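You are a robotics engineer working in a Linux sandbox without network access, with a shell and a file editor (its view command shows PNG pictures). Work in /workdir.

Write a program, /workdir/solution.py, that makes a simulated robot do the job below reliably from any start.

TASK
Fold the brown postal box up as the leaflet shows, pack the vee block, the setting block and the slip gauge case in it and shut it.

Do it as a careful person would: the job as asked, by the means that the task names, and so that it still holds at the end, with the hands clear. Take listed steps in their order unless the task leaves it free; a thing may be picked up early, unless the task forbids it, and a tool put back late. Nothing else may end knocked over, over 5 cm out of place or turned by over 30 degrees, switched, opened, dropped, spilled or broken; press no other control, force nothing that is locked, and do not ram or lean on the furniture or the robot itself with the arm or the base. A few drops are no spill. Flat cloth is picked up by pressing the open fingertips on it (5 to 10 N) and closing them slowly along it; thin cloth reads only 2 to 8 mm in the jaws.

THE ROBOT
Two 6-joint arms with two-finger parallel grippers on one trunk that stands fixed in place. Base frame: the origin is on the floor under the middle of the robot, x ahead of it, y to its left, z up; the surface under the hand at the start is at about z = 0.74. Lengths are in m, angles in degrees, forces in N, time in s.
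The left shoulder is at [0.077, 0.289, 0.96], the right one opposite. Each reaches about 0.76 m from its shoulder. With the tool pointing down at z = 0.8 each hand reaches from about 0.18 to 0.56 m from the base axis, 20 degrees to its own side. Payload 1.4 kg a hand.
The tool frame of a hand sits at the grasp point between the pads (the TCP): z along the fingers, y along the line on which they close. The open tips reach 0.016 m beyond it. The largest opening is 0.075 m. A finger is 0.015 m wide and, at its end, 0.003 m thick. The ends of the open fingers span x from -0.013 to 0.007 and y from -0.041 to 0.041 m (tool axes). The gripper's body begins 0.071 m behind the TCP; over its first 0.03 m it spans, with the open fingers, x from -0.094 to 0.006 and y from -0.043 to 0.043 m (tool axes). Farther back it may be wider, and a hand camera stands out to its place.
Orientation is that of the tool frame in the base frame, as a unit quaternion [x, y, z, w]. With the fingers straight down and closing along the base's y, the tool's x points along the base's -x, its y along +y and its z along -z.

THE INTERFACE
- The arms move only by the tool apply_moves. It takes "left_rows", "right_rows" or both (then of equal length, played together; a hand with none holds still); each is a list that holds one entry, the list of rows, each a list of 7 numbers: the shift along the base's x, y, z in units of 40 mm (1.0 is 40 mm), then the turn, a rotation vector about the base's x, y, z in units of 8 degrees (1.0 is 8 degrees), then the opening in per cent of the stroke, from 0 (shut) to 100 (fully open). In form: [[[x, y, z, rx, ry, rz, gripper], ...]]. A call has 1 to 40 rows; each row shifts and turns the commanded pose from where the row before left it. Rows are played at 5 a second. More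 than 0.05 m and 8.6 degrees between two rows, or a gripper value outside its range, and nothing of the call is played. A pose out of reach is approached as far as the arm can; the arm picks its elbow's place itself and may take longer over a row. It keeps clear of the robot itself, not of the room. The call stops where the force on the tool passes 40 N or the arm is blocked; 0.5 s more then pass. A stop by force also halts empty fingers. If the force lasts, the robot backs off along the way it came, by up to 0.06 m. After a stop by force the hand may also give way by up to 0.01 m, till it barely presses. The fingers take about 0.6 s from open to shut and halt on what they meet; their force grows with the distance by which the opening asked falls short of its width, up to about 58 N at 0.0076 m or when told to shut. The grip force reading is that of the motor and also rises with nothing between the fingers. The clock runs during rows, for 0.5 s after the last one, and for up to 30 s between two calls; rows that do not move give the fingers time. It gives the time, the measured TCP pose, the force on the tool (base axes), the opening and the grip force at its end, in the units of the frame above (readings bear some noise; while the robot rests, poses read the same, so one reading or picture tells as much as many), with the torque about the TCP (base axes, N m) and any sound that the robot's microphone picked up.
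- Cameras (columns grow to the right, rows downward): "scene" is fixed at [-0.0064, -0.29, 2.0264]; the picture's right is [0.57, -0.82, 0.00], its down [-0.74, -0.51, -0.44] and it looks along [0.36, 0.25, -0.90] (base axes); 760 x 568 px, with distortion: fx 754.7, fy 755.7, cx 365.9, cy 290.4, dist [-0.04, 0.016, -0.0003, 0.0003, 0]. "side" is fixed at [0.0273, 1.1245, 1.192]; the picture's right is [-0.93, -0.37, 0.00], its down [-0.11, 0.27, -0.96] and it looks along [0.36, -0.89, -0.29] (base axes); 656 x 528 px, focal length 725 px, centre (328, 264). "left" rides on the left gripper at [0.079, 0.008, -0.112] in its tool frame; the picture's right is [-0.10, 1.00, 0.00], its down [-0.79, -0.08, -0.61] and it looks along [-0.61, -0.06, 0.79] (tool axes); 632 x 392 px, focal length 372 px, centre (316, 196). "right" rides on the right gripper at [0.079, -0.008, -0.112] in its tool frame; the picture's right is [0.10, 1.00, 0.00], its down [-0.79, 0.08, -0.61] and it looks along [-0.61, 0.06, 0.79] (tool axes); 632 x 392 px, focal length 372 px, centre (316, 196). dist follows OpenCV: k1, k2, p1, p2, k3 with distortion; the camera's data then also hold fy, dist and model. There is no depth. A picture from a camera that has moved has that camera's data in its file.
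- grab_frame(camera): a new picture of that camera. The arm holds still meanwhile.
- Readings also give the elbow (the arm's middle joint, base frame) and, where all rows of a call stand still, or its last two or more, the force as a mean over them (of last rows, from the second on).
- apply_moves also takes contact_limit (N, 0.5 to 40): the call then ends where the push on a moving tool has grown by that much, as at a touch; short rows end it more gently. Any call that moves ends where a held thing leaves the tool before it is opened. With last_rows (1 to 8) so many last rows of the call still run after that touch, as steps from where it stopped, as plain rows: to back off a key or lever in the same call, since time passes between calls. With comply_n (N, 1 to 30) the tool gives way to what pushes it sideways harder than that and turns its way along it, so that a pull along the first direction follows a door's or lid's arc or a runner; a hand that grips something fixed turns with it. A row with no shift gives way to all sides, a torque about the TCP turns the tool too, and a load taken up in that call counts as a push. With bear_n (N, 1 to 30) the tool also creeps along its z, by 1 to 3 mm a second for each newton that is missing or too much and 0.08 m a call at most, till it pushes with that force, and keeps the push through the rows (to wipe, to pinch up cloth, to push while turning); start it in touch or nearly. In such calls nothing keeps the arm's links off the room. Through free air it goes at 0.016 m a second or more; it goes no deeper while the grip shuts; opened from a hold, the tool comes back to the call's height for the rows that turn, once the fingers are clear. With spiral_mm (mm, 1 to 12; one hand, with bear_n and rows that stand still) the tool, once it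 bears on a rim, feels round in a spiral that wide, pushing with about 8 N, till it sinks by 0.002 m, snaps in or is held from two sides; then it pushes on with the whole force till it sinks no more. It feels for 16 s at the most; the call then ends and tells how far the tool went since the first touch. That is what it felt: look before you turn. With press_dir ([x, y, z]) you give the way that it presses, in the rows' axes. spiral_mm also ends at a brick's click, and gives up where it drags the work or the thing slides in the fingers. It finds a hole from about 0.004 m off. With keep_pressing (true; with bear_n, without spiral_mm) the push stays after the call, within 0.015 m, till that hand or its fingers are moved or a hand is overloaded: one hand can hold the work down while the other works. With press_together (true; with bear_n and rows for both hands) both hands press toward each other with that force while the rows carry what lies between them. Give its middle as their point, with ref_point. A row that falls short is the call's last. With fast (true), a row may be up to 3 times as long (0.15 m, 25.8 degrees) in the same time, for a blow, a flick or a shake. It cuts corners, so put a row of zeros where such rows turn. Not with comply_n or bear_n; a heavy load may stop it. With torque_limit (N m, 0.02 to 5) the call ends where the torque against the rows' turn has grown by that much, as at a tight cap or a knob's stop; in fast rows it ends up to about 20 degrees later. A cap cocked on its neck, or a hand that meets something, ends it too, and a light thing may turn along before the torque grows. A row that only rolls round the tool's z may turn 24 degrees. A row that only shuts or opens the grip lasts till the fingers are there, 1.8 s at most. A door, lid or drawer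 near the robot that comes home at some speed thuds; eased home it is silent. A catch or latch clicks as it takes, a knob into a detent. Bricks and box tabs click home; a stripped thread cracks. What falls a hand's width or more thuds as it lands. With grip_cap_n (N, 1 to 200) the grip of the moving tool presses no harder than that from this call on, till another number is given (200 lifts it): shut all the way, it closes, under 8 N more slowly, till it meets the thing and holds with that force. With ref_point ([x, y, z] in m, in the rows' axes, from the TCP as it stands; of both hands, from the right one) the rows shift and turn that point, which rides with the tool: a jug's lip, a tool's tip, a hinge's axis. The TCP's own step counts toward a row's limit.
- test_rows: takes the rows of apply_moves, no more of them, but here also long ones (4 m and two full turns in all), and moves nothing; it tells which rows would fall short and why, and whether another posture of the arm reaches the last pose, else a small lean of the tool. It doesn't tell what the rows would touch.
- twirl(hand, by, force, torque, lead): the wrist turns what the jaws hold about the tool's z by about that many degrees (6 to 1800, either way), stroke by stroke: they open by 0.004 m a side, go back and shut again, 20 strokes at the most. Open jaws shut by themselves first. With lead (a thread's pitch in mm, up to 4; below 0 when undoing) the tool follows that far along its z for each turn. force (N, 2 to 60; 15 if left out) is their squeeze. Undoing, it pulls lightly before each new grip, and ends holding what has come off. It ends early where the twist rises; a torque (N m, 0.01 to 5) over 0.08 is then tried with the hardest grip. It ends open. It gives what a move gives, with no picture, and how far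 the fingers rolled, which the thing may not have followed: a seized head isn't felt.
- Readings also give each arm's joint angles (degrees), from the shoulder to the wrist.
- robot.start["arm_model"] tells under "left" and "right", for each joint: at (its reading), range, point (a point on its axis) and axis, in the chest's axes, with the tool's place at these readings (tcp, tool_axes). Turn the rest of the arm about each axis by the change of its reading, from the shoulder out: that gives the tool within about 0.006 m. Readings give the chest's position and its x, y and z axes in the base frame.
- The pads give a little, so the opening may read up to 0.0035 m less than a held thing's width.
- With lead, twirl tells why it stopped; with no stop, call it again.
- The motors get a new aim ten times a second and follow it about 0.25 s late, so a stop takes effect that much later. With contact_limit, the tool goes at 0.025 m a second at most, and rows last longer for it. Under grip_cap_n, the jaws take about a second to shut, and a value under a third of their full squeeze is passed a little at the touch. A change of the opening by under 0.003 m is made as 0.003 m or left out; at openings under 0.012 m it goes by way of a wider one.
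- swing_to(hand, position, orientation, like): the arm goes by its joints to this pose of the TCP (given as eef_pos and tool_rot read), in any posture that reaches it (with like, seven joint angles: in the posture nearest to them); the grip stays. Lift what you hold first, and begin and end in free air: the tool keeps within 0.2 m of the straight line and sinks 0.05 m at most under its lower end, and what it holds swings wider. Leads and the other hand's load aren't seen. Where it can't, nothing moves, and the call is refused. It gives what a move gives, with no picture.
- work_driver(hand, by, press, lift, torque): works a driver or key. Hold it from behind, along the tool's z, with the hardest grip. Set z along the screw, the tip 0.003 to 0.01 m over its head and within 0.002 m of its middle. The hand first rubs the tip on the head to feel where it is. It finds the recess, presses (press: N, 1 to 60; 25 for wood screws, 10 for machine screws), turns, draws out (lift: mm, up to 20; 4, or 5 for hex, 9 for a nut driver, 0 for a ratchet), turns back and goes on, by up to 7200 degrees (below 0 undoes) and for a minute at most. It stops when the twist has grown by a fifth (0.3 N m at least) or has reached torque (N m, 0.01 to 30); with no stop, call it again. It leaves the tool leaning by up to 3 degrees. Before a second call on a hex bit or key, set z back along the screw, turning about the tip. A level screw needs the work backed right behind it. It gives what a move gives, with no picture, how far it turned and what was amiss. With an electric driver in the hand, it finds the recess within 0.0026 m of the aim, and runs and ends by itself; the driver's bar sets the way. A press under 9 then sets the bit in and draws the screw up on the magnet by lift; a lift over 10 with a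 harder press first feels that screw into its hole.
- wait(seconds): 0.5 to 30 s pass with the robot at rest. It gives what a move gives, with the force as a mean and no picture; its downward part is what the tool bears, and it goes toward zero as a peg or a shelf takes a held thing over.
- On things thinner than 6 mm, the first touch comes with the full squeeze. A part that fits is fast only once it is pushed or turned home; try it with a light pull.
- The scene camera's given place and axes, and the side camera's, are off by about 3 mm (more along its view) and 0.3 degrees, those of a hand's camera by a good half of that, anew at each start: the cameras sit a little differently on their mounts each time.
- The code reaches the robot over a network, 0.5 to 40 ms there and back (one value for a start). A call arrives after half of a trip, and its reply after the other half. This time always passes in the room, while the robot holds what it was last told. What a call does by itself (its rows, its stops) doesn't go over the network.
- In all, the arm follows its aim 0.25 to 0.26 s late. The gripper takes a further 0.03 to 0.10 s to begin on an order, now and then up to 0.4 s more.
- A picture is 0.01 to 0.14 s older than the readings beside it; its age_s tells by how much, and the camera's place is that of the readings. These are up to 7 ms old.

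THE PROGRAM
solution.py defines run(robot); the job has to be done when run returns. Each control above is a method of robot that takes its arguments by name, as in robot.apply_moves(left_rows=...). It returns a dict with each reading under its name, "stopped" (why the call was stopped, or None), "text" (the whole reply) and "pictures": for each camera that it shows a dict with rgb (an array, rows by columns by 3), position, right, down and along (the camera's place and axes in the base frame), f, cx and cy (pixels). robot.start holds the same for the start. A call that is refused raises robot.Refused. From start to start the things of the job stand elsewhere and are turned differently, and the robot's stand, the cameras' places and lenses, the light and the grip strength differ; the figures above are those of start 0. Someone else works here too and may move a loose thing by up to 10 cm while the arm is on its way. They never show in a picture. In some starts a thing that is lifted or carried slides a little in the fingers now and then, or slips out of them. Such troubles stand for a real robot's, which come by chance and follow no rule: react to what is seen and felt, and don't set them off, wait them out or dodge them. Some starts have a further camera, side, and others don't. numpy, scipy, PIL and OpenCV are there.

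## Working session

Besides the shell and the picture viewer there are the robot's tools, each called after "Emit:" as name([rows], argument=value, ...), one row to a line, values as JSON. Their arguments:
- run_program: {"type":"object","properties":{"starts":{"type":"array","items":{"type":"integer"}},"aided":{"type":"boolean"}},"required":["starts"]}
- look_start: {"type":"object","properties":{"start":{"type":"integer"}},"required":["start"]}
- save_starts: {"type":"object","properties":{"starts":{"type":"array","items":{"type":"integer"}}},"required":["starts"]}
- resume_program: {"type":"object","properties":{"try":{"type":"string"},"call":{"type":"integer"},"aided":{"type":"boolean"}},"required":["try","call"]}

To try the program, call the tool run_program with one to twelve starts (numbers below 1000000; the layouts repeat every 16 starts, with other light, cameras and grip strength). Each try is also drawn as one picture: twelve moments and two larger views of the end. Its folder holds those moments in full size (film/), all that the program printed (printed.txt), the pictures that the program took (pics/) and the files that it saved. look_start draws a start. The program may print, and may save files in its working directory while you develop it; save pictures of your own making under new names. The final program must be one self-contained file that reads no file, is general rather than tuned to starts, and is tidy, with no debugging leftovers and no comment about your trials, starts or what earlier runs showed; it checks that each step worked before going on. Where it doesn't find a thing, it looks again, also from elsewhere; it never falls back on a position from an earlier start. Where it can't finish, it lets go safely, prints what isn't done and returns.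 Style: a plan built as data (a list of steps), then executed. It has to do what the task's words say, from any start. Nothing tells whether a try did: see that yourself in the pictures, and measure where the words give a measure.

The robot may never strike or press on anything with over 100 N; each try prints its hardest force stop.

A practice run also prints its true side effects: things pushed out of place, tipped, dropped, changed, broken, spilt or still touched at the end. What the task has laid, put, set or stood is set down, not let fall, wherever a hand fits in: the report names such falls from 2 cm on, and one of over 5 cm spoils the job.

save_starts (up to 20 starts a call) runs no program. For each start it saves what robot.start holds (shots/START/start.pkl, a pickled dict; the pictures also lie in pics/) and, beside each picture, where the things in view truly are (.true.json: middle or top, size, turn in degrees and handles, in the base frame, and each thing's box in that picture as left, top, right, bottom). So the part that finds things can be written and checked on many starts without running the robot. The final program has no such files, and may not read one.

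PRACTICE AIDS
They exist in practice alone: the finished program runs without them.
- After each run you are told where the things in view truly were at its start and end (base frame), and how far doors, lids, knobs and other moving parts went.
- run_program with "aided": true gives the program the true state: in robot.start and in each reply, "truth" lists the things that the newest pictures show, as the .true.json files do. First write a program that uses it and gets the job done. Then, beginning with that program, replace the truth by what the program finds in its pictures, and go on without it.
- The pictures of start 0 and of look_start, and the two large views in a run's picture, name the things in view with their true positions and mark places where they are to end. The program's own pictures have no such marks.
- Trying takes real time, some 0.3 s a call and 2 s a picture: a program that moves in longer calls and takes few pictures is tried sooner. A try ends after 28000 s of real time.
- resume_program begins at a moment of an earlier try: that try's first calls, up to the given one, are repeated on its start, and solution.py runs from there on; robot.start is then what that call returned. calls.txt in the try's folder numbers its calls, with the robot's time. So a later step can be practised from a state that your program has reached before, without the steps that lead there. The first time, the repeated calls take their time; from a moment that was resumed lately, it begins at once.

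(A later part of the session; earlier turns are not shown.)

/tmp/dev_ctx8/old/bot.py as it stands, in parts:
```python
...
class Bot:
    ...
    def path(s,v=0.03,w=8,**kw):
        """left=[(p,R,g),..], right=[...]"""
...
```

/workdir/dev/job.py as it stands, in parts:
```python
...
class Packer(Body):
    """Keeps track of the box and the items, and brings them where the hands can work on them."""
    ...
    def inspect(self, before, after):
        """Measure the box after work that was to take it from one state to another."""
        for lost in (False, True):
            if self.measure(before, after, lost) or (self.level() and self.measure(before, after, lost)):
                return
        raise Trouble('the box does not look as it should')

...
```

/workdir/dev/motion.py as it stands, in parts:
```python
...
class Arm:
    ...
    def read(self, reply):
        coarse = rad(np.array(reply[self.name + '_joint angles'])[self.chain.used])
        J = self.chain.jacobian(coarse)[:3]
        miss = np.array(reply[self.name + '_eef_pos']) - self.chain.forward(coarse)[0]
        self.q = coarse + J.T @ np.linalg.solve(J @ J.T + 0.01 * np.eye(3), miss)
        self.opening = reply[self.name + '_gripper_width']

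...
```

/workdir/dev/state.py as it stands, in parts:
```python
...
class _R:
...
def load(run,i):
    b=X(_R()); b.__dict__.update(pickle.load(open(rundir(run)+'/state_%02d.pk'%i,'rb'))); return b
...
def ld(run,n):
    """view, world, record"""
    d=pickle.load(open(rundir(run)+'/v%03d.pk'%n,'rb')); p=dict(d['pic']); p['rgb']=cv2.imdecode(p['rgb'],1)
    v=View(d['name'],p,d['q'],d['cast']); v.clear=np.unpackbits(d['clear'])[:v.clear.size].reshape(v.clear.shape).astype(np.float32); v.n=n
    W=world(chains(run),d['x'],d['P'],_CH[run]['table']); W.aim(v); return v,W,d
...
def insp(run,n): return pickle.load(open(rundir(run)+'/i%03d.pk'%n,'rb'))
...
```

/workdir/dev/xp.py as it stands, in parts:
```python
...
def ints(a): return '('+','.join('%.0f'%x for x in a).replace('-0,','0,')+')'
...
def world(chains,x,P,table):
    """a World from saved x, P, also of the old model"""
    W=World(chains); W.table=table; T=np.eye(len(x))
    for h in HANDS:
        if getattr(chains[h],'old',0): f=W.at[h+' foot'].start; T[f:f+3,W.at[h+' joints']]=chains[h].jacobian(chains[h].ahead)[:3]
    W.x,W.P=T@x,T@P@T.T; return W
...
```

Emit:
resume_program(try="195_start32108", call=518, aided=true)

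```text
start 32108: the program ran to its end; ended at 1227 s after 55 calls; force stops 0; side effects: none; picture: runs/196_start32108/film.png
truly, at the start (base frame, m): brown postal box middle [0.358, 0.067, 0.741], turned -76.0 degrees; vee block middle [0.475, -0.22, 0.752], turned 118.0 degrees; brown postal box inside top [0.36, 0.067, 0.743], turned -76.0 degrees; setting block middle [0.633, -0.103, 0.75], turned 36.0 degrees; slip gauge case middle [0.507, -0.126, 0.751], turned 161.0 degrees; brown postal box front wall middle [0.27, 0.044, 0.741], turned to -0.0 degrees (shut 90.0, open 0.0); brown postal box wall top middle [0.249, 0.039, 0.741], turned to -0.0 degrees (shut 90.0, open 0.0); brown postal box inner wall middle [0.227, 0.033, 0.741], turned to 0.0 degrees (shut 90.0, open 0.0); brown postal box left front ear middle [0.245, 0.141, 0.741], turned to 0.0 degrees (shut 90.0, open 0.0); brown postal box left side middle [0.333, 0.164, 0.741], turned to 0.0 degrees (shut 90.0, open 0.0); brown postal box right front ear middle [0.295, -0.053, 0.741], turned to 0.0 degrees (shut 90.0, open 0.0); brown postal box right side middle [0.383, -0.031, 0.741], turned to 0.0 degrees (shut 90.0, open 0.0); brown postal box back wall middle [0.446, 0.089, 0.741], turned to -0.0 degrees (shut 90.0, open 0.0); brown postal box left back ear middle [0.421, 0.186, 0.741], turned to 0.0 degrees (shut 90.0, open 0.0); brown postal box right back ear middle [0.471, -0.008, 0.741], turned to 0.0 degrees (shut 90.0, open 0.0); brown postal box lid middle [0.529, 0.111, 0.741], turned to 0.0 degrees (shut 90.0, open 0.0)
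truly, at the end (base frame, m): brown postal box middle [0.387, -0.038, 0.741], turned 3.0 degrees; vee block middle [0.429, -0.048, 0.755], turned 93.0 degrees; brown postal box inside top [0.387, -0.036, 0.743], turned 3.0 degrees; setting block middle [0.357, -0.047, 0.753], turned 1.0 degrees; slip gauge case middle [0.385, 0.007, 0.754], turned -178.0 degrees; brown postal box left front ear middle [0.333, -0.109, 0.759], turned to 89.5 degrees (shut 90.0, open 0.0); brown postal box wall top middle [0.39, -0.106, 0.779], turned to 89.4 degrees (shut 90.0, open 0.0); brown postal box front wall middle [0.39, -0.109, 0.761], turned to 89.2 degrees (shut 90.0, open 0.0); brown postal box inner wall middle [0.39, -0.102, 0.761], turned to 89.5 degrees (shut 90.0, open 0.0); brown postal box lid flap middle [0.381, 0.087, 0.908], turned to 62.2 degrees (shut 90.0, open 0.0); brown postal box right front ear middle [0.447, -0.103, 0.76], turned to 89.5 degrees (shut 90.0, open 0.0); brown postal box left side middle [0.306, -0.041, 0.761], turned to 92.0 degrees (shut 90.0, open 0.0); brown postal box lid middle [0.381, 0.078, 0.834], turned to 24.2 degrees (shut 90.0, open 0.0); brown postal box left lid wing middle [0.303, 0.062, 0.84], turned to 82.1 degrees (shut 90.0, open 0.0); brown postal box right lid wing middle [0.458, 0.069, 0.84], turned to 94.6 degrees (shut 90.0, open 0.0); brown postal box right side middle [0.468, -0.034, 0.761], turned to 91.2 degrees (shut 90.0, open 0.0)
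truly, parts that move: brown postal box front wall turns from 90 (shut) to 0 (open) degrees: -0 at the start, -0 to 90.7 on the way, 89.2 at the end; brown postal box wall top turns from 90 (shut) to 0 (open) degrees: -0 at the start, -0 to 97.9 on the way, 89.4 at the end; brown postal box inner wall turns from 90 (shut) to 0 (open) degrees: 0 at the start, 0 to 113.5 on the way, 89.5 at the end; brown postal box left front ear turns from 90 (shut) to 0 (open) degrees: 0 at the start, -35.7 to 90 on the way, 89.5 at the end; brown postal box left side turns from 90 (shut) to 0 (open) degrees: 0 at the start, -0.4 to 145.1 on the way, 92 at the end; brown postal box right front ear turns from 90 (shut) to 0 (open) degrees: 0 at the start, -65.1 to 90 on the way, 89.5 at the end; brown postal box right side turns from 90 (shut) to 0 (open) degrees: 0 at the start, -0.1 to 156.2 on the way, 91.2 at the end; brown postal box back wall turns from 90 (shut) to 0 (open) degrees: -0 at the start, -0.2 to 90.8 on the way, 73.9 at the end
```

```bash
cd /workdir && cat runs/196_start32108/log.txt | cut -c1-220
```

```text
    => i10 box(1,-3,1) s+=91 fe+=90 in=90 fl=62 peak 9
true {'fl': 62, 'w-': 87, 'w+': 95, 'be-': 87, 'bk': 37, 's-': 92, 'tp': 89, 'be+': 86, 'fr': 89, 'fe-': 90, 'in': 90, 'fe+': 90, 's+': 91}
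est  {'fr': 90, 'tp': 90, 'in': 90, 'bk': 37, 'fl': 57, 's+': 90, 's-': 90, 'fe+': 90, 'fe-': 90, 'be+': 85, 'be-': 89, 'w+': 97, 'w-': 88}
{'vee block': '(433,35,755,76)', 'setting block': '(365,51,753,-14)', 'slip gauge case': '(409,106,754,167)', 'brown postal box': '(400,71,741,-14)'}
35 shut the lid  t=1185.9 call=26 real=22
  Fold.do.ways left room 20 merit 112 #10 (399,68,-14)
   (-3,240,119) l d(-1,2,-5) F(0,1,1) g0/38 a(0,0,0) box(1,4,-0) s-=92 s+=91 fe-=90 fe+=90 be-=87 be+=86 fr=89 tp=89 in=90 bk=37 fl=62 w-=87 w+=95
   (5,219,86) l d(-3,-1,-2) F(0,0,1) g0/38 a(0,1,-0) box(1,4,-0) 
   (5,197,86) l d(-3,-6,2) F(0,0,0) g0/38 a(-1,0,-0) box(1,4,-0) bk=44
   (5,167,116) l d(-3,-3,-0) F(0,0,0) g0/39 a(-1,0,-0) box(1,4,-0) bk=55 lid=2
   (5,131,139) l d(-2,-2,0) F(0,0,0) g0/38 a(-1,0,-0) box(1,4,-0) be+=88 bk=68 lid=3
   (5,91,152) l d(-2,-2,-1) F(0,0,1) g0/38 a(0,0,-0) box(1,4,-0) be-=89 bk=82 lid=6
   (0,79,159) l d(0,5,-4) F(0,-1,1) g0/38 a(1,0,0) box(1,4,-0) bk=85
   (0,45,155) l d(0,4,-0) F(0,-1,-1) g0/38 a(0,0,0) box(1,4,-0) be+=90 bk=91 lid=14
   (0,17,141) l d(0,6,1) F(1,-3,-2) g0/38 a(1,0,0) box(1,4,-0) lid=28
   (0,-5,122) l d(0,2,1) F(0,0,-1) g0/38 a(0,0,0) box(1,4,-0) lid=45
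   (0,-20,101) l d(5,-3,17) F(1,-2,-6) g0/38 a(-2,-1,0) box(5,-14,6) 
   (0,-10,81) l d(6,-12,35) F(3,-2,-15) g0/39 a(-5,-1,0) R(-8,5,16) box(5,-14,6) 
   (0,-42,88) l d(14,1,20) F(0,-2,-8) g66/0 a(-2,-3,1) box(14,-67,10) 
   (0,-43,78) l d(14,3,41) F(2,-1,-16) g66/0 a(-1,-4,0) R(-6,6,17) box(14,-67,10) w-=85
   (0,-37,76) l d(11,10,30) F(1,0,-12) g55/0 a(2,-3,0) box(14,-67,10) 
   (0,-32,74) l d(5,19,15) F(0,-1,-6) g45/0 a(4,-1,0) box(14,-67,10) 
   (0,-32,59) l d(4,22,26) F(0,0,-8) g42/0 a(5,-1,0) box(14,-67,10) 
   (0,-35,46) l d(3,25,39) F(1,1,-13) g41/0 a(5,-2,1) R(-10,10,16) box(14,-67,10) w-=83
   (0,-43,45) l d(4,37,36) F(0,-3,-14) g44/0 a(8,-2,-0) box(14,-67,10) 
   (0,-47,56) l d(6,16,12) F(0,-4,-8) g47/0 a(3,-2,0) box(17,-97,13) 
   (0,-48,47) l d(6,15,19) F(2,-4,-13) g47/0 a(1,-1,0) R(-8,9,16) box(17,-97,13) 
   (0,-48,64) l d(1,8,4) F(0,-2,-3) g47/0 a(1,0,0) box(14,-104,17) 
   (0,-24,144) l d(0,1,-1) F(0,0,0) g47/0 a(0,0,-0) box(14,-105,17) bk=74 lid=32
    => i15 box(12,-102,16) bk=74 lid=24 w-=82 peak 21 | err bk-10 lid-22 fl+13
true {'fl': 62, 'w-': 82, 'lid': 24, 'w+': 95, 'be-': 89, 'bk': 74, 's-': 92, 'tp': 89, 'be+': 89, 'fr': 89, 'fe-': 90, 'in': 90, 'fe+': 90, 's+': 91}
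est  {'fr': 90, 'tp': 90, 'in': 90, 'bk': 64, 'fl': 75, 's+': 90, 's-': 90, 'fe+': 90, 'fe-': 90, 'be+': 85, 'be-': 89, 'w+': 96, 'w-': 85}
{'vee block': '(429,-48,755,93)', 'setting block': '(357,-47,753,1)', 'slip gauge case': '(385,7,754,-178)', 'brown postal box': '(387,-38,741,3)'}
```

```bash
cd /workdir && python3 - <<'E'
import glob,re
for f in sorted(glob.glob('runs/*/log.txt'),key=lambda f:int(f.split('/')[1].split('_')[0])):
    n=int(f.split('/')[1].split('_')[0])
    if n<130: continue
    L=open(f).read().split('\n'); step='';out=[];last=''
    for l in L:
        m=re.match(r'\d+ (.*?)  t=',l)
        if m: step=m[1]
        if re.match(r'  \S',l) and 'room' in l: last=l
        if '=>' in l and 'Fold' in last and ('crease the wing' in step or 'shut' in step):
            if 'shut' in step: out.append('SHUT '+' '.join(re.findall(r'(?:bk|lid)=\d+',l)))
            else: out.append(last.split()[1][0]+last.split()[6]+':'+' '.join(re.findall(r'w[-+]=\d+|w[-+][-+]\d+',l)))
    if out: print(f.split('/')[1],' | '.join(out))
E
```

```text
134_start21 l(joints):w-=95 | l(joints):w+=94 | SHUT bk=87 lid=96
134_start26 l(joints):w-=92 | l(joints):w+=92
134_start18 l(joints):w-=94 w-+16 | l(joints):w+=95 w-+17 | SHUT bk=87 lid=96
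134_start28 l(joints):w-=92 | l(joints):w+=94 | SHUT bk=87 lid=95
134_start20 l(joints):w-=93 w-+15 | l(joints):w+=93 w-+15 | SHUT bk=87 lid=94
143_start24 l(joints):w-=93 | l(joints):w+=95 | SHUT  | SHUT bk=87 lid=96
143_start26 l(joints):w-=90 | l(joints):w+=90
143_start22 l(joints):w-=63 | l(joints):w-=85 | l(joints):w-=95 | l(joints):w+=94
143_start19 l(joints):w-=95 | l(joints):w+=89 | SHUT bk=87 lid=96
143_start23 l(chest):w-=92 w-+15 | l(joints):w+=96 w-+15 | SHUT bk=87 lid=96
143_start17 l(joints):w-=95 | l(joints):w+=46 | l(box): | l(joints):w+=88 | SHUT bk=87 lid=96
148_start22 l(chest):w-=93 | l(joints):w+=95 | SHUT  | SHUT bk=87 lid=95
148_start25 l(chest):w-=95 | l(joints):w+=95 | SHUT bk=87 lid=96
148_start27 l(chest):w-=88 w-+13 | l(joints):w+=96 | SHUT bk=41 lid=41 | SHUT bk=40 lid=30 | SHUT bk=44 lid=31 | SHUT lid=48 | SHUT bk=86 lid=88 | SHUT bk=51 lid=53 | SHUT bk=86 lid=88 | SHUT bk=52 lid=53
148_start31 l(chest):w-=92 w-+17 | l(joints):w+=94 w-+17 | SHUT bk=88 lid=95
148_start26 l(chest):w-=95 | l(joints):w+=94 | SHUT bk=18 lid=42
148_start30 l(chest):w-=95 w-+15 | l(joints):w+=95 w-+16 | SHUT bk=87 lid=96
148_start32 l(chest):w-=94 w-+12 | l(joints):w+=95 | SHUT bk=88 lid=95
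156_start27 SHUT bk=40 lid=40
157_start27 SHUT bk=41 lid=42
158_start27 SHUT bk=40 lid=40
159_start33 l(joints):w-=95 | l(joints):w+=94 | SHUT bk=87 lid=96
159_start20 l(chest):w-=93 w-+16 | l(joints):w+=95 w-+17 | SHUT bk=85 lid=82 | SHUT lid=96
159_start18 l(chest):w-=94 w-+15 | l(joints):w+=95 w-+14 | SHUT bk=87 lid=96
159_start35 l(joints):w-=94 | l(joints):w+=94 | SHUT bk=87 lid=96
160_start29 l(chest):w-=90 w-+6 | l(joints):w+=95 | SHUT bk=85 lid=82 | SHUT bk=39 lid=50 | SHUT  | SHUT bk=47 lid=52 | SHUT bk=87 lid=96
160_start28 l(joints):w-=89 | l(joints):w+=94 | SHUT bk=87 lid=96
160_start26 l(box):w-=92 | l(box):w+=94 | SHUT bk=41 lid=40 | SHUT bk=44 lid=48 | SHUT bk=85 lid=82 | SHUT lid=96
160_start23 l(chest):w-=91 | l(joints):w+=96 | SHUT bk=87 lid=96
160_start24 l(chest):w-=93 w-+6 | l(joints):w+=93 | SHUT  | SHUT bk=87 lid=96
160_start27 l(chest):w-=92 w-+14 | l(joints):w+=94 w-+14 | SHUT bk=87 lid=96
160_start34 l(joints):w-=92 w-+16 | l(box):w+=95 w-+18 | SHUT bk=87 lid=96
160_start21 l(box):w-=92 w-+5 | l(joints):w+=94 | SHUT  | SHUT  | SHUT bk=43 lid=41 | SHUT  | SHUT bk=87 lid=96
161_start29 SHUT bk=87 lid=96
162_start29 SHUT bk=87 lid=95
163_start49 l#15:w-=95 w-+19 | l#24:w+=93 w-+19 | SHUT bk=87 lid=95
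163_start48 l#15:w-=94 w-+13 | l#24:w+=95 | SHUT bk=87 lid=96
163_start57 l#5:w-=93 w-+18 | l#24:w+=94 w-+19 | SHUT bk=87 lid=96
163_start51 l#17:w-=95 | l#14:w+=93 | SHUT bk=87 lid=94
163_start54 l#13:w-=93 w-+13 | l#24:w+=94 w-+14 | SHUT bk=87 lid=95
163_start52 l#5:w-=93 w-+17 | l#24:w+=96 w-+18 | SHUT bk=87 lid=94
163_start63 l#5:w-=95 w-+13 | l#24:w+=95 w-+14 | SHUT bk=87 lid=95
170_start154 l#5:w-=94 | l#24:w+=90
170_start138 l#5:w-=92 w-+15 | l#24:w+=94 w-+17 | SHUT bk=87 lid=94
170_start130 l#5:w-=94 | l#24:w+=95 | SHUT bk=87 lid=96
170_start143 l#15:w-=94 w-+14 | l#14:w+=94 | SHUT bk=87 lid=96
170_start133 l#5:w-=92 | l#24:w+=95 | SHUT bk=87 lid=96
170_start52 l#5:w-=93 w-+19 | l#24:w+=95 w-+20 | SHUT bk=87 lid=93
170_start114 l#5:w-=93 | l#24:w+=95 | SHUT bk=86 lid=92
170_start132 l#5:w-=93 w-+19 | l#24:w+=95 w-+20 | SHUT bk=87 lid=94
171_start154 SHUT bk=87 lid=94
173_start154 SHUT bk=88 lid=95
179_start183 l#5:w-=93 w-+18 | l#24:w+=94 w-+18 | SHUT bk=87 lid=95
179_start176 l#15:w-=94 | l#24:w+=93 | SHUT bk=87 lid=94
179_start181 l#5:w-=92 | l#24:w+=94 | SHUT bk=87 lid=96
179_start170 l#13:w-=95 | l#26:w+=94 | SHUT bk=87 lid=94
196_start32108 SHUT bk=74 lid=24
```

```bash
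cd /workdir && sed -n 150,397p dev/motion.py
```

```text
        """The arm as the robot's own guard against collisions sees it."""
        chain = self.arms[hand].chain
        return arm_balls(chain, chain.forward(q), opening)

    def claim(self, hand):
        """The room that an arm takes now."""
        return np.stack([self.balls(hand), self.told_balls(hand, self.arms[hand].goal, self.arms[hand].grip)])

    def gaps(self, hand, asked, opening, partner=None, centres=None, box=None, touch=None):
        """Room to spare, in mm, for each row of joint angles. The fingers may meet the panels in `touch`."""
        told = self.told_balls(hand, asked, opening)
        centres = self.balls(hand, asked, opening) if centres is None else centres
        column = self.arms[hand].chain.foot + [[0, 0, 0.8], [0, 0, 1.0]]
        (Rb, tb), placed = box or (self.world.box(), fold(self.world.angles()))
        far = BALL_DEPTH > (0 if touch is None else 0.05)
        apart, radii = centres[:, far], RADII[far]
        gaps = {'table': apart[..., 2] - radii - TABLE_Z + 0.002,
                'box': panel_gaps(placed, (apart - tb) @ Rb) - radii + 0.004,
                'chest': np.minimum(block_gaps(CHEST, told) - 0.021, block_gaps(CHEST, centres) - 0.005) - RADII,
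                'shoulder': (block_gaps(column, told) - RADII)[:, :HAND_COUNT] - 0.075,
                'upper arm': np.linalg.norm(told[:, HAND_COUNT - 1, None] - told[:, -2:], axis=-1) - 0.085}
        if touch is not None:
            near = ~far & (BALL_DEPTH > 0.005)
            others = [name for name in NAMES if name not in touch]
            gaps['fingers'] = 3 * (panel_gaps(placed, (centres[:, near] - tb) @ Rb, others) - RADII[near])
            low = centres[..., 2] < TABLE_Z + 0.008
            gaps['edge'] = np.where(low, inside(self.world.table, centres[..., :2]) - 0.004, 1)
        if self.bounds is not None:
            gaps['walls'] = inside(self.bounds, centres[:, COARSE, :2]) - RADII[COARSE] + ROOMY / 1000
        for name, (R, t, bounds) in self.blocks.items():
            gap = block_gaps(bounds, (centres - t) @ R) - RADII
            gaps[name] = gap - 0.012 if name == 'leaflet' else 2 * gap
        if partner is not None:
            gaps['other arm'] = arm_gaps(centres, told, partner)[:, None]
        return {name: 1000 * gap.min(-1) for name, gap in gaps.items()}

    def play(self, hand, way, **options):
        """Play rows of (joint angles, opening)."""
        arm, idle, self.mover = self.arms[hand], self.arms[other(hand)], hand
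        while way:
            rows = [arm.row(*step, 3 if 'fast' in options else 1) for step in way[:40]]
            self.take(self.robot.apply_moves(**{hand + '_rows': [rows]}, **options))
            stopped, held = self.reply['stopped'] or '', idle.key
            if stopped:
                arm.forget()
                idle.forget()
                if self.laden or 'left the tool' not in stopped:
                    raise Trouble(stopped)
                if held:
                    self.follow(idle.name, [held])
            elif 'out of reach' in self.reply['text']:
                arm.forget()
                raise Trouble(f'the {hand} hand fell short')
            row = re.search(r'row (\d+)', stopped)
            way = way[max(1, int(row[1])) if row else 40:]

    def follow(self, hand, keys):
        """Go through keys on straight lines."""
        rows = [self.wanted(hand)]
        for b in keys:
            a = rows[-1]
            turn = unspin(b.R @ a.R.T)
            count = math.ceil(max(math.dist(a.tip, b.tip) / 0.012, deg(np.linalg.norm(turn)) / 5.5,
                                  math.dist(a.push, b.push) / 3, 0.01) / b.pace)
            rows += [Key(a.tip + s * (b.tip - a.tip), spin(s * turn) @ a.R, *(x + s * (y - x) for x, y in zip(a[2:4], b[2:4])))
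                     for s in np.arange(1, count) / count] + [b] * (1 + b.pause)
        q, margin = self.joints(hand, rows[1:])
        if margin.min() < -2:
            raise Trouble(f'out of reach of the {hand} hand')
        self.play(hand, [(angles, key.opening) for angles, key in zip(q, rows[1:])], grip_cap_n=keys[-1].squeeze)
        self.arms[hand].key = keys[-1]

    def settle(self, hand):
        """Nudge the joints that friction holds off their goals."""
        arm = self.arms[hand]
        for _ in range(2):
            if np.linalg.norm(self.measured(hand).tip - self.key_at(hand, arm.goal).tip) < 0.0015:
                break
            miss = arm.goal - arm.q
            grow = np.where(miss * arm.lag > 0, np.minimum(np.abs(miss) / arm.friction(arm.q), 1), 0)
            arm.lag = np.where(np.abs(miss) > rad(0.12), np.sign(miss) * (1 + grow), 0)
            self.play(hand, [(arm.goal, arm.grip)] * 2)

    def trim(self, hand):
        """Make up for the sag under a load."""
        goal, shift = self.wanted(hand), np.zeros(3)
        for _ in range(3):
            miss = goal.tip - self.offset - self.measured(hand).tip
            if np.linalg.norm(miss) < 0.003:
                break
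            shift += 0.8 * miss
            self.follow(hand, [goal._replace(tip=goal.tip + shift, pause=1)])
        self.offset = self.offset + shift

    def feel(self, hand):
        """Take over where the edge that a finger pushes on has turned out to be."""
        way = unit(self.wanted(hand).push * [1, 1, 0])
        self.offset = way * np.clip((self.measured(hand).tip - self.wanted(hand).tip) @ way, -0.008, 0.008)

    def borne(self, hand):
        if self.measured(hand).tip[2] < self.wanted(hand).tip[2] - 0.011:
            raise Trouble('the fingers missed the wall')

    def pinched(self, hand):
        if not 0.0007 < self.arms[hand].opening < 0.012:
            raise Trouble('the fingers did not close on the card')

    def doubled(self, hand):
        if self.arms[hand].opening > 0.027 or self.measured(hand).tip[2] > self.wanted(hand).tip[2] + 0.018:
            raise Trouble('the inner wall did not come down')

    def perform(self, hand, keys):
        """Go through keys given in the box's frame, and at each note do what it names."""
        part, self.offset = [], np.zeros(3)
        for key, after in zip(keys, [*keys[1:], None]):
            R, t = self.world.box()
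            part.append(key.within((R, t + self.offset)))
            if key.note or after is None or after.squeeze != key.squeeze:
                self.follow(hand, part)
                part = []
            if key.note:
                getattr(self, key.note)(hand)

    def route(self, hand, key):
        """Joint angles at the corners of a free way to the key."""
        arm, partner = self.arms[hand], self.claim(other(hand))
        here, box = self.key_at(hand, arm.goal), (self.world.box(), fold(self.world.angles()))
        opening = max(arm.grip, key.opening)

        def room(q, opening=opening):
            return np.min(list(self.gaps(hand, q, opening, partner, box=box).values()), axis=0)

        side = 1 if hand == 'left' else -1
        vias = [k.but(back=back, shift=shift) for k in (here, key)
                for back, shift in ((40, (0, 0, 20)), (0, (0, 0, 70)), (0, (-30, 0, 150)), (0, (0, 90 * side, 60)))]
        q, margin = self.joints(hand, [key, *vias, LOOKOUTS[hand]])
        if margin[0] < -1:
            raise Trouble(f'out of reach of the {hand} hand')
        nodes = np.vstack([arm.goal, q[margin >= -1]])
        chance = np.random.default_rng(0)
        pairs = chance.integers(len(nodes), size=(40, 2))
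        nodes = np.vstack([nodes, np.clip(nodes[pairs].mean(1) + chance.normal(0, 0.3, (40, 6)),
                                          *(arm.chain.limits + [0.1, -0.1]).T)])
        ends = room(nodes)
        keep = (ends > ROOMY) | (np.arange(len(nodes)) < 2)
        nodes, ends = nodes[keep], np.minimum(ends[keep] - 2, ROOMY)
        lengths = cdist(nodes, nodes, 'seuclidean', V=[0.3, 0.3, 0.3, 1, 1, 2]) + 0.3
        while True:
            total, before = dijkstra(lengths, indices=1, return_predecessors=True)
            if np.isinf(total[0]):
                raise Trouble(f'no free way for the {hand} hand')
            chain = [0]
            while chain[-1] != 1:
                chain.append(before[chain[-1]])
            for a, b in zip(chain, chain[1:]):
                s = np.linspace(0, 1, 5 + int(lengths[a, b] * 9))
                need = np.minimum(np.minimum(ends[a] + 25 * s, ends[b] + 25 * (1 - s)), ROOMY)
                if (room(nodes[a] + s[:, None] * (nodes[b] - nodes[a])) < need).any():
                    lengths[a, b] = lengths[b, a] = 0
                    break
            else:
                return nodes[chain]

    def travel(self, hand, key):
        """Go to a key through free air."""
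        arm, corners, rows = self.arms[hand], self.route(hand, key), []
        self.world.slacken(hand, key is LOOKOUTS[hand])
        for a, b in zip(corners, corners[1:]):
            p, R = arm.chain.forward(np.linspace(a, b, 11))[:2]
            turns = deg(np.linalg.norm(unspin(R[1:] @ R[:-1].transpose(0, 2, 1)), axis=1))
            count = math.ceil(10 * max(np.linalg.norm(np.diff(p, axis=0), axis=1).max() / 0.05, turns.max() / 13)) + 1
            rows += [a + s * (b - a) for s in np.minimum((np.arange(count) + 0.5) / (count - 1 + 1e-9), 1)]
        self.play(hand, [(q, key.opening) for q in rows + rows[-1:]], fast=True)
        if arm.astray():
            with suppress(self.robot.Refused):
                self.take(self.robot.swing_to(hand=hand, position=arm.command[0].tolist(), like=self.reply[hand + '_joint angles'],
                                              orientation=Rotation.from_matrix(arm.command[1]).as_quat().tolist()))
                arm.unsure = False
        arm.key = key

    def park(self, hand):
        if self.arms[hand].key is not LOOKOUTS[hand]:
            self.travel(hand, LOOKOUTS[hand])

    def rate(self, hand, options, box, touch, partner=None):
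        """The room, in mm or degrees, that a hand has in each way of doing a thing, and the room that it takes."""
        (Rb, tb), claims = box[0], [None] * len(options)
        tip, R, opening, push = (np.array([[key[i] for key in keys] for _, keys in options]) for i in range(4))
        tip, R = tip @ Rb.T + tb, Rb @ R
        asked, margin = self.solve(hand, tip, R, push @ Rb.T)
        room = np.where(np.abs(np.diff(asked[..., 5], axis=1)).max(1, initial=0) < 2.6, margin.min(1), -90)
        for i, q in zip(np.flatnonzero(room > 0), self.readings(hand, tip[room > 0], R[room > 0])[0]):
            centres = self.balls(hand, q, opening[i])
            gaps = self.gaps(hand, asked[i], opening[i], partner, centres, box, touch)
            room[i] = min(room[i], *(gap.min() for gap in gaps.values()))
            claims[i] = np.concatenate([centres, self.told_balls(hand, asked[i], opening[i])])
        return room, claims

    def choose(self, options, holds=None, hands=HANDS, frame=None, angles=None, touch=NAMES):
        """The best of several (cost, keys in the box's frame) ways to do one thing, and to hold the box meanwhile."""
        box = (frame or self.world.box(), fold({**self.world.angles(), **(angles or {})}))
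        best, chance = Choice(-np.inf, -np.inf, None, None, []), np.random.default_rng(self.failures)
        for hand in hands:
            idle = other(hand)
            costs = [cost for cost, _ in options] + min(self.failures, 2) * chance.uniform(0, 4, len(options))
            q = self.joints(idle, [LOOKOUTS[idle]])[0][0]
            waiting = None if holds else np.stack([self.balls(idle, q, STROKE), self.told_balls(idle, q, STROKE)])
            room, claims = self.rate(hand, options, box, touch, waiting)
            worth = merit(room, costs)
            order = np.argsort(-worth)
            if not holds or worth.max() <= 0:
                best = max(best, Choice(worth.max(), room[order[0]], hand, order[0], []))
                continue
            own, taken = self.rate(idle, holds, box, ())
            free = np.flatnonzero(own > 0)
            held = np.array([[half[-1] for half in np.split(taken[k], 2)] for k in free])
            for i in order[:40 * bool(len(free))]:
                if worth[i] <= max(best.merit, 0):
                    break
                left = np.minimum(np.minimum(own[free], room[i]), 1000 * arm_gaps(held[:, 0], held[:, 1], claims[i]))
                both = merit(left, [costs[i] + holds[k][0] for k in free])
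                k = both.argmax()
                if both[k] > best.merit:
                    best = Choice(both[k], left[k], hand, i, holds[free[k]][1])
        return best


class Choice(NamedTuple):
    merit: float
    room: float
    hand: str
    index: int
    hold: list


def arm_gaps(centres, told, partner):
    """The room between rows of one arm's postures and all that the other claims, truly and to the robot's guard."""
    gaps = []
    for mine, theirs, spare in zip((centres, told), np.split(partner, 2), (0.008, 0.018)):
        between = cdist(mine[:, COARSE].reshape(-1, 3), theirs[:, COARSE].reshape(-1, 3))
        between = (between - np.tile(RADII[COARSE], len(theirs))).min(1).reshape(len(mine), -1)
        gaps.append((between - RADII[COARSE]).min(1) - spare)
    return np.minimum(*gaps)


def merit(room, cost):
    """Above zero where there is room at all."""
    return np.where(room > 0, 100 + np.minimum(room, ROOMY) - cost, room)
```

```bash
cd /workdir && cat dev/shape.py dev/reinspect.py && grep -n "def doubt" -A14 dev/vision.py && grep -n "def fit(" -A48 dev/vision.py
```

```text
from vision import *

# Balls that stand for the hand, in mm: tool x, y, z and radius. A finger's y is counted out from its pad.
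FINGER_BALLS = np.array([
    [4, 1.4, 14.5, 1.6], [-3.5, 1.4, 14.5, 1.6], [3, 2.5, 3, 3], [-12, 2.5, 3, 3], [2, 4, -11, 4.5], [-20, 4, -11, 4.5],
    [-1, 7, -26, 7.5], [-16, 7, -26, 7.5], [-31, 7, -28, 7.5], [-4, 13, -46, 12], [-26, 13, -46, 12],
    [-48, 11, -44, 11], [-68, 12, -51, 10], [-86, 12, -55, 10], [-6, 16, -62, 13], [-82, 16, -62, 13]]) / 1000
HAND_BALLS = np.array([
    [-44, 0, -90, 33], [-44, 0, -115, 33], [-44, 0, -140, 35], [-44, 0, -166, 40],
    [-18, 30, -72, 19], [-18, -30, -72, 19], [-70, 30, -72, 19], [-70, -30, -72, 19], [-14, 0, -72, 19],
    [-74, 0, -72, 19], [0, 0, -114, 10], [20, 0, -114, 10], [40, 0, -114, 11], [60, 0, -114, 12],
    [83, 0, -117, 24]]) / 1000
LINK_RADII = np.array([40, 45, 40, 55, 42, 36, 36, 36, 36, 40, 40]) / 1000
RADII = np.r_[FINGER_BALLS[:, 3], FINGER_BALLS[:, 3], HAND_BALLS[:, 3], LINK_RADII]
HAND_COUNT = len(RADII) - len(LINK_RADII)
BALL_DEPTH = np.r_[TIP - FINGER_BALLS[:, 2], TIP - FINGER_BALLS[:, 2], np.ones(len(HAND_BALLS) + len(LINK_RADII))]
COARSE = (RADII > 0.005) | (BALL_DEPTH < 0.002)
CHEST = np.array([[-0.15, -0.42, 0.75], [0.17, 0.42, 0.825]])


def arm_balls(chain, posture, opening):
    """Centres of balls that cover an arm, for rows of postures: fingers, hand, wrist, links."""
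    p, R, points, axes = posture
    spread = np.broadcast_to(opening, p.shape[:-1])[..., None, None] * np.array([0, 0.5, 0])
    finger = FINGER_BALLS[:, :3] + spread
    local = np.concatenate([finger, finger * [1, -1, 1], HAND_BALLS[:, :3] + 0 * spread], -2)
    shoulder, elbow, knuckle = points[..., 1, :], points[..., 2, :], points[..., 3, :]
    wrist = p + R @ chain.wrist
    fore = knuckle - elbow
    crook = np.cross(unit(fore), axes[..., 1, :]) * 0.06
    links = [(wrist + knuckle) / 2, knuckle, wrist + unit(points[..., 4, :] - wrist) * 0.055, elbow]
    links += [elbow + s * fore + (1 - s) * crook for s in (0.2, 0.35, 0.5, 0.65, 0.8)]
    links += [shoulder + s * (elbow - shoulder) for s in (0.4, 0.7)]
    return np.concatenate([p[..., None, :] + local @ np.swapaxes(R, -1, -2), np.stack(links, -2)], -2)


def arm_solids(centres, spare):
    """Convex solids round an arm's balls: each finger, the palm, the camera and its stalk, and the links."""
    round_about = unit([way for way in product((-1, 0, 1), repeat=3) if any(way)])
    balls = centres[:, None] + (RADII + spare)[:, None, None] * round_about
    f, h = len(FINGER_BALLS), HAND_COUNT
    parts = [balls[:f], balls[f:2 * f], balls[2 * f:h - 5], balls[h - 5:h - 1], balls[h - 1], balls[h:h + 3],
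             balls[[h + 1, h + 4]], balls[h + 3:h + 5], balls[[h + 3, -2]]]
    return [part.reshape(-1, 3) for part in parts]


def panel_gaps(placed, centres, names=NAMES):
    """How far points (box frame) are from the nearest of these panels."""
    gap = np.full(centres.shape[:-1], np.inf)
    for name in names:
        R, t = placed[name]
        local = (centres - t) @ R
        gap = np.minimum(gap, np.hypot(np.maximum(-inside(HULLS[NAMES.index(name)], local[..., :2]), 0),
                                       np.maximum(np.abs(local[..., 2] - CARD / 2) - CARD / 2, 0)))
    return gap


def block_gaps(corners, points):
    return np.linalg.norm(np.maximum(np.maximum(corners[0] - points, points - corners[1]), 0), axis=-1)


def block_corners(R, t, bounds):
    return put((R, t), np.array(list(product(*bounds.T))))
import sys; sys.path.insert(0,'/workdir/dev')
from state import *
def again(run,n,show=True):
    I=insp(run,n); b=Packer(_R()); b.world=W=world(I['chains'],I['x'],I['P'],I['table']); b.leaflet,b.places=I['leaflet'],I['places']
    V={v.name:v for v in (ld(run,k)[0] for k in I['views'][:3])}
    for v in V.values(): W.aim(v)
    b.view=lambda c:V[c]; b.park_both=lambda:0
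    fit=W.fit
    def logged(views,tol):
        s=W.x[:17].copy(); m=W.misfit; r=[]; W.misfit=lambda v:(r.append([m(v)]+[m([k]) for k in v]) or r[0][0]); ok=fit(views,tol); W.misfit=m
        if show: print('region',ints((s-I['true'])[:2]*1000),ints(deg(s-I['true'])[2:]),'misfit',*['%.3f'%x for x in r[0]],'\n  final',ints(deg(W.x[:17]-I['true'])[2:]))
        return ok
    W.fit=logged
    with suppress(Trouble): b.inspect(I['before'],I['after'])
    return I,W,V
from state import _R
if __name__=='__main__':
    ims=[]
    for run,n in eval(sys.argv[1]):
        I,W,V=again(run,n)
        for v in V.values(): im=overlay(W,v); im[v.clear<.5]//=2; ims.append(crop(v,W,I['true'],im=im))
        if len(sys.argv)>2:
            for v in V.values(): ims.append(crop(v,W,I['true'],im=np.uint8(255*np.dstack([v.table,v.card,1-v.clear]))))
    mont(ims,3)
122:    def doubt(self, state, shift, bend):
123-        """Take the box's (x, y, yaw, creases) as known only this well; panels that lie flat or are locked are known better."""
124-        state = settled(state)
125-        bend = np.where((np.abs(state[3:]) < rad(4)) | (state[3:] == rad(90)), 0.3, bend)
126-        self.reset(slice(0, len(state)), state, np.r_[shift, shift, 7 * shift, rad(bend)])
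127-
128-    def slacken(self, hand, waiting):
129-        """An arm sags differently in each new posture, but at its lookout as it did there before."""
130-        slack, usual = self.at[hand + ' slack'], self.at[hand + ' lookout']
131-        self.reset(slack, 0, SLACK)
132-        if waiting:
133-            self.x[slack], self.P[slack] = self.x[usual], self.P[usual]
134-            self.P[:, slack] = self.P[:, usual]
135-            self.P[slack, slack] += np.diag(0.1 * SLACK) ** 2
136-
253:    def fit(self, views, tolerance=0.3):
254-        """Pull the model's edges onto the pictures', and learn from it if the two then agree."""
255-        for view in views:
256-            self.reset(self.at[view.name + ' play'], 0, PLAY)
257-        x0, prior = self.x.copy(), np.linalg.inv(self.P)
258-        for width in (2.5, 2.5, 2, 1.5, 1.1, 0.75, 0.5, 0.3, 0.15, 0, 0):
259-            H, offset, reach, found = map(np.concatenate, zip(*[self.compare(view, width) for view in views]))
260-            step, information = robust_step(H[found], offset[found], 0.38 * reach[found], prior, x0 - self.x)
261-            self.x += step
262-        agreed = self.misfit(views) < tolerance
263-        self.x, P = (self.x, np.linalg.inv(information)) if agreed else (x0, self.P)
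264-        self.P = (P + P.T) / 2
265-        for view in views:
266-            self.aim(view)
267-        return agreed
268-
269-    def misfit(self, views):
270-        """The share of the box in the pictures that is not where the model has it."""
271-        panels, explained, card = slabs(self.x[self.at['box']], self.angles()), 500, 500
272-        for view in views:
273-            self.aim(view)
274-            pixels = np.stack(np.meshgrid(*[np.arange(2, end, 4) for end in view.size]), -1)
275-            top = np.uint8(inside(self.table, view.on_table(pixels)) > 0.015).reshape(pixels.shape[:2])
276-            evidence = (view.card - view.table) * view.clear * cv2.resize(top, view.card.shape[::-1])
277-            explained, card = explained + view.total(evidence, panels), card + evidence[evidence > 0].sum()
278-        return 1 - explained / card
279-
280-
281-def edge_offsets(view, pixels, normal, reach, free):
282-    """Along each normal, where card gives way to the table (at free edges) or to card of another shade."""
283-    far = int(np.ceil(reach.max(initial=3))) + 4
284-    s = np.arange(-far, far + 0.1, 0.5)
285-    line = pixels[:, None] + s[:, None] * normal[:, None]
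286-    card, table, red = (view.sample(image, line) for image in (view.card, view.table, view.red))
287-
288-    def at(values, shift):
289-        return values[:, 8 + shift:len(s) - 8 + shift]
290-    drop = (at(red, -2) - at(red, 2)) / np.maximum(at(red, -4), at(red, 4))
291-    score = np.maximum(at(card, -5), at(card, -8)) * np.where(
292-        free[:, None], np.maximum(at(table, 4), at(table, 8)) * np.maximum(drop, -0.7 * drop), np.abs(drop))
293-    far_out = s[8:-8] / reach[:, None]
294-    offset, strength = peaks(score * (np.abs(far_out) <= 1) * view.holds(at(line, 0)) * (1 - 0.4 * far_out ** 2), s[8:-8])
295-    return offset, strength > 0.08
296-
297-
298-def peaks(score, s):
299-    """Where along s each row of scores is highest, and how high."""
300-    k = np.clip(score.argmax(1), 1, len(s) - 2)
301-    a, b, c = (score[np.arange(len(k)), k + d] for d in (-1, 0, 1))
```

```bash
cd /workdir && for f in runs/1[67]*/log.txt; do grep -A24 "shut the lid  t" $f | grep -E "^   \(-?[0-9]+,(-20,101|-10,81)\)" | awk -v f=$f '{printf "%s %s %s  ", (NR==1?f:""), $1,$3} END{if(NR)print ""}'; done
```

```text
runs/161_start29/log.txt (-30,-20,101) d(-2,-1,1)  
runs/162_start29/log.txt (0,-20,101) d(0,-1,1)  
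```

```bash
cd /workdir && grep -n "def measure_box" -B42 -A42 dev/finding.py | cut -d- -f2- | cut -c1-170; grep -n "def settled" -A16 dev/*.py | cut -d- -f3-; grep -A26 "shut the lid  t" runs/162_start29/log.txt | cut -c1-90 | sed -n 11,27p
```

```text
            return found
        found[name] = pose, item
        view.hide(put(frame_at(*pose), item.corners()))


class Likeness:
    """How well a state of the box explains a view: card within its outline, and each panel evenly lit."""

    def __init__(self, view, table):
        step = max(2, round(view.f[0] / (view.t[2] - TABLE_Z) / 600))
        near = cv2.dilate(np.uint8(view.card * view.clear > 0.5), np.ones((16 * step,) * 2)) * view.clear
        pixels = np.argwhere(near[::step, ::step])[:, ::-1] * step
        pixels = np.minimum(pixels + np.random.default_rng(0).integers(step, size=pixels.shape), view.size - 1)
        pixels = np.vstack([view.size // 2, pixels])
        self.view, at = view, tuple(pixels.T[::-1])
        self.card, self.light = view.card[at], view.light[at]
        self.evidence = (self.card - view.table[at]) * (inside(table, view.on_table(pixels)) > 0.005)
        keep = (np.abs(self.evidence) > 0.2) | (np.arange(len(pixels)) == 0)
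        self.card, self.light, self.evidence = self.card[keep], self.light[keep], self.evidence[keep]
        self.pixels, self.rays = np.float32(np.c_[pixels, np.ones(len(pixels))][keep].T), np.float32(view.rays(pixels[keep]).T)
        self.nearness = lru_cache(200)(self.nearness)

    def nearness(self, slab):
        """Which pixels a panel covers, and one over its distance there."""
        corners = np.frombuffer(slab).reshape(-1, 3)
        hull = np.insert(self.view.outline(corners)[:, 0] / 16, 2, 1, 1)
        covered = np.flatnonzero((np.float32(np.cross(hull, np.roll(hull, -1, 0))) @ self.pixels).min(0) > 0)
        normal, depths = corners[1] - corners[0], (corners - self.view.t) @ self.view.R[:, 2]
        slant = normal / (normal @ (corners.mean(0) - self.view.t) + 1e-15)
        return covered, np.clip(slant @ self.rays[:, covered], 1 / depths.max(), 1 / depths.min())

    def __call__(self, panels):
        nearest, which = np.zeros(len(self.card)), np.zeros(len(self.card), int)
        for i, corners in enumerate(panels, 1):
            covered, near = self.nearness(corners.tobytes())
            ahead = near > nearest[covered]
            nearest[covered[ahead]], which[covered[ahead]] = near[ahead], i
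        level = np.bincount(which, self.card * self.light) / (np.bincount(which, self.card) + 1e-9)
        uneven = 0.8 * ramp(np.abs(self.light - level[which]), 0.12, 0.4)
        return (self.evidence - self.card * uneven) @ (which > 0)


167:def measure_box(views, table, before, after, lost):
    """The box's (x, y, yaw, creases) that best explain the views, after work that was to take it from one state to another."""
    likenesses, changed = [Likeness(view, table) for view in views], after != before
    changed[:3] = False

    def score(state):
        state = settled(state)
        panels = slabs(state[:3], dict(zip(CREASES, deg(state[3:]))))
        surprise = np.sqrt(np.abs(deg(state - after))[3:] / 5 + 0.2) @ np.where(changed, 1, 4)[3:]
        sunk = max(TABLE_Z - 0.002 - min(corners[:, 2].min() for corners in panels), 0)
        overbent = np.maximum(np.abs(deg(state[3:]) - 27) - 77, 0).sum()
        turned = np.interp(deg(abs(state[2] - after[2])), [0, 120, 140], [0, 6, 300])
        return sum(likeness(panels) for likeness in likenesses) - 10 * (surprise + overbent + turned) - 30000 * sunk

    def polish(state, free, halvings):
        free = np.flatnonzero(free)
        state = state.copy()

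        def part(values):
            state[free] = values
            return score(state)
        top, state[free] = climb(part, state[free], np.r_[0.008, 0.008, 0.06, [0.2] * len(CREASES)][free], halvings)
        return top, state

    def best(states, free, halvings):
        return max((polish(state, free, halvings) for state in states), key=lambda top: top[0])[1]

    def jumped(state, x, y, turn):
        middle = np.vstack(slabs((0, 0, state[2]), dict(zip(CREASES, deg(state[3:]))))).mean(0)
        return np.r_[state[:2] + (middle - Rz(turn) @ middle)[:2] + [x, y], state[2] + rad(turn), state[3:]]

    def mixes(pose):
        change = np.abs(after - before) * changed
        creases = product(*map(np.unique, np.linspace(after, np.where(change >= np.sort(change)[-3], before, after), 5).T[3:]))
        return sorted((np.r_[pose, mix] for mix in creases), key=score)[-2:]

    place = np.arange(len(after)) < 3
    guesses = np.unique([*np.linspace(before, after, 3), *mixes(after[:3])], axis=0)
    if lost:
        jumps = product(guesses, *[np.linspace(-0.12, 0.12, 5)] * 2, range(-75, 76, 25))
        guesses = sorted((jumped(*jump) for jump in jumps), key=score)[-12:]
    state = best([best([guess], place, 1) for guess in guesses], place | changed, 1)
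    state = best([state, *mixes(state[:3]), np.where(place, state, after)], changed, 1)
dev/model.py:156:def settled(state):
    """The box's (x, y, yaw, creases), given that a front which stays upright holds the whole tray square."""
    square = np.isin(['x', 'y', 'yaw', *CREASES], list(TRAY)) & (state[3 + CREASES.index('front')] > rad(66))
    return np.where(square, rad(90), state)


def inside(hull, points):
    """How far points lie inside a convex outline (below zero outside)."""
    ways = unit(np.roll(hull, -1, 0) - hull)
    d = points[..., None, :] - hull
    return (ways[:, 0] * d[..., 1] - ways[:, 1] * d[..., 0]).min(-1)


def first_panel(placed, eye, rays):
    """For rays from the eye (box frame): how many ray lengths away the first panel is, and which it is."""
    nearest, which = np.full(len(rays), np.inf), np.full(len(rays), -1)
    for i, name in enumerate(NAMES):
   (0,17,141) l d(-1,4,-2) F(0,-1,0) g0/38 a(1,0,-0) box(-2,1,1) lid=28
   (0,-5,122) l d(-1,0,-0) F(0,0,-0) g0/37 a(0,0,-0) box(-2,1,1) lid=43
   (0,-20,101) l d(0,-1,1) F(0,0,-0) g0/38 a(-1,0,-0) box(-2,1,1) lid=56
   (0,-10,78) l d(-1,-6,1) F(0,1,-1) g0/38 a(-2,0,-0) box(-2,1,1) lid=66
   (0,-42,85) l d(0,3,-4) F(0,-1,0) g66/0 a(1,0,0) box(-2,1,1) 
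   (0,-43,75) l d(0,0,-2) F(0,0,-0) g66/0 a(0,0,0) box(-2,1,1) 
  TEXT stopped in row 4 (left hand): the held thing left the tool; the commanded pose is n
   (-25,-389,220) r d(0,0,-0) F(0,0,0) g75/0 a(0,0,-0) box(-2,1,1) bk=85 fl=93
   (0,-37,73) l d(0,8,5) F(0,0,-0) g53/4 a(2,0,0) box(-2,1,1) 
  TEXT stopped in row 5 (left hand): the held thing left the tool; the commanded pose is n
   (-25,-389,220) r d(-1,0,-1) F(0,0,0) g75/0 a(0,0,0) box(-2,1,1) bk=83 lid=72 fl=114
   (0,-32,71) l d(-1,10,0) F(0,1,-1) g44/2 a(1,1,0) box(-2,1,1) 
   (0,-31,60) l d(-2,9,1) F(0,1,-2) g38/2 a(2,1,0) box(-2,1,1) lid=77 fl=128
   (0,-35,46) l d(-1,8,1) F(0,1,-2) g38/4 a(2,0,-0) box(-2,1,1) bk=86 lid=84
   (0,-43,45) l d(0,12,3) F(0,-1,-3) g44/6 a(3,0,-0) box(-2,1,1) fl=116
   (0,-47,56) l d(-2,10,-6) F(0,-1,-0) g47/0 a(2,1,0) box(-2,1,1) lid=91 fl=88
   (0,-48,47) l d(-5,7,-7) F(0,-1,-1) g47/0 a(2,1,-0) box(-2,1,1) bk=88 lid=95 fl=84
```

```bash
cd /workdir && nproc && sed -n 205,213p dev/finding.py && cat dev/state.py | head -30 && cat > dev/wings.py <<'E'
import sys; sys.path.insert(0,'/workdir/dev')
from state import *
from state import _R
import glob, multiprocessing as mp
K=[3+CREASES.index(k) for k in ('wing-','wing+')]
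def one(a):
    run,n=a
    I=insp(run,n); b=Packer(_R()); b.world=W=world(I['chains'],I['x'],I['P'],I['table']); b.leaflet,b.places=I['leaflet'],I['places']
    V={v.name:v for v in (ld(run,k)[0] for k in I['views'][-3:])}
    for v in V.values(): W.aim(v)
    b.view=lambda c:V[c]; b.park_both=lambda:0; b.level=lambda:0
    fit=W.fit; r=[]
    def logged(views,tol): r.append(W.x[:17].copy()); return fit(views,tol)
    W.fit=logged
    with suppress(Trouble): b.inspect(I['before'],I['after'])
    return '%s %d %s yaw %.0f tot %.0f true %s region %s final %s'%(run,n,I['step'][-5:],deg(I['true'][2]),deg(I['true'][3+CREASES.index('back')]+I['true'][3+CREASES.index('lid')]),ints(deg(I['true'][K])),ints(deg(r[-1]-I['true'])[K]),ints(deg(W.x[:17]-I['true'])[K]))
if __name__=='__main__':
    L=[]
    for f in sorted(glob.glob('/workdir/runs/1[67][039]_*/i*.pk')):
        I=pickle.load(open(f,'rb'))
        if I['step']=='crease the wing-' and abs(deg(I['after'][K[0]])-94)<.01: L.append((f.split('/')[-2],int(f[-6:-3])))
    with mp.Pool(4) as p: print('\n'.join(p.map(one,L)))
E
time OMP_NUM_THREADS=1 timeout 300 python3 dev/wings.py
```

```text
2
    if lost:
        jumps = product(guesses, *[np.linspace(-0.12, 0.12, 5)] * 2, range(-75, 76, 25))
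        guesses = sorted((jumped(*jump) for jump in jumps), key=score)[-12:]
    state = best([best([guess], place, 1) for guess in guesses], place | changed, 1)
    state = best([state, *mixes(state[:3]), np.where(place, state, after)], changed, 1)
    state = best([state], place | changed, 3)
    for i in np.flatnonzero(~place):
        state = max([state] + [np.where(np.arange(len(state)) == i, angle, state) for angle in rad(np.arange(-45, 121, 15))], key=score)
    return settled(best([state], place | changed | (np.abs(state - after) > 0.1), 2))
"""load a saved state offline"""
import sys,os; os.environ['OPENBLAS_NUM_THREADS']='1'; sys.path[:0]=['/workdir','/workdir/dev']
from xp import *
import util,glob
class _R:
    Refused=Exception
    def __init__(s): s.start=util.start(15)
def load(run,i):
    b=X(_R()); b.__dict__.update(pickle.load(open(rundir(run)+'/state_%02d.pk'%i,'rb'))); return b
from mont import mont
def rundir(run):
    if isinstance(run,tuple): return '/workdir/runs/%03d_start%d'%run
    return run if isinstance(run,str) else glob.glob('/workdir/runs/%03d_*'%run)[0]
_CH={}
def chains(run):
    if run not in _CH: _CH[run]=pickle.load(open(sorted(glob.glob(rundir(run)+'/i*.pk'))[0],'rb'))
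    return _CH[run]['chains']
def ld(run,n):
    """view, world, record"""
    d=pickle.load(open(rundir(run)+'/v%03d.pk'%n,'rb')); p=dict(d['pic']); p['rgb']=cv2.imdecode(p['rgb'],1)
    v=View(d['name'],p,d['q'],d['cast']); v.clear=np.unpackbits(d['clear'])[:v.clear.size].reshape(v.clear.shape).astype(np.float32); v.n=n
    W=world(chains(run),d['x'],d['P'],_CH[run]['table']); W.aim(v); return v,W,d
def bgr(v,g=.7): return np.ascontiguousarray((255*(v.rgb[...,::-1]/255.)**g).astype(np.uint8))
def insp(run,n): return pickle.load(open(rundir(run)+'/i%03d.pk'%n,'rb'))
def insps(run): return [int(f[-6:-3]) for f in sorted(glob.glob(rundir(run)+'/i*.pk'))]
def crop(v,W,x,size=(420,300),im=None):
    p=v.project(np.vstack(slabs(x[:3],dict(zip(CREASES,deg(x[3:]))))))
    c=(p.min(0)+p.max(0))/2; s=max((p.max(0)-p.min(0))/size)*1.1
    M=np.array([[1/s,0,size[0]/2-c[0]/s],[0,1/s,size[1]/2-c[1]/s]])
    return cv2.warpAffine(bgr(v) if im is None else im,M,size,flags=cv2.INTER_CUBIC)multiprocessing.pool.RemoteTraceback: 
"""
Traceback (most recent call last):
  File "/workdir/dev/wings.py", line 8, in one
    I=insp(run,n); b=Packer(_R()); b.world=W=world(I['chains'],I['x'],I['P'],I['table']); b.leaflet,b.places=I['leaflet'],I['places']
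  File "/workdir/dev/state.py", line 24, in insp
    def insp(run,n): return pickle.load(open(rundir(run)+'/i%03d.pk'%n,'rb'))
                                        ~~~~^^^^^^^^^^^^^^^^^^^^^^^^^^^^^^^^
FileNotFoundError: [Errno 2] No such file or directory: '160_start24/i140.pk'
"""

The above exception was the direct cause of the following exception:

Traceback (most recent call last):
  File "/workdir/dev/wings.py", line 22, in <module>
    with mp.Pool(4) as p: print('\n'.join(p.map(one,L)))
                                          ~~~~~^^^^^^^
FileNotFoundError: [Errno 2] No such file or directory: '160_start24/i140.pk'

real	0m1.971s
user	0m0.392s
sys	0m0.092s
```

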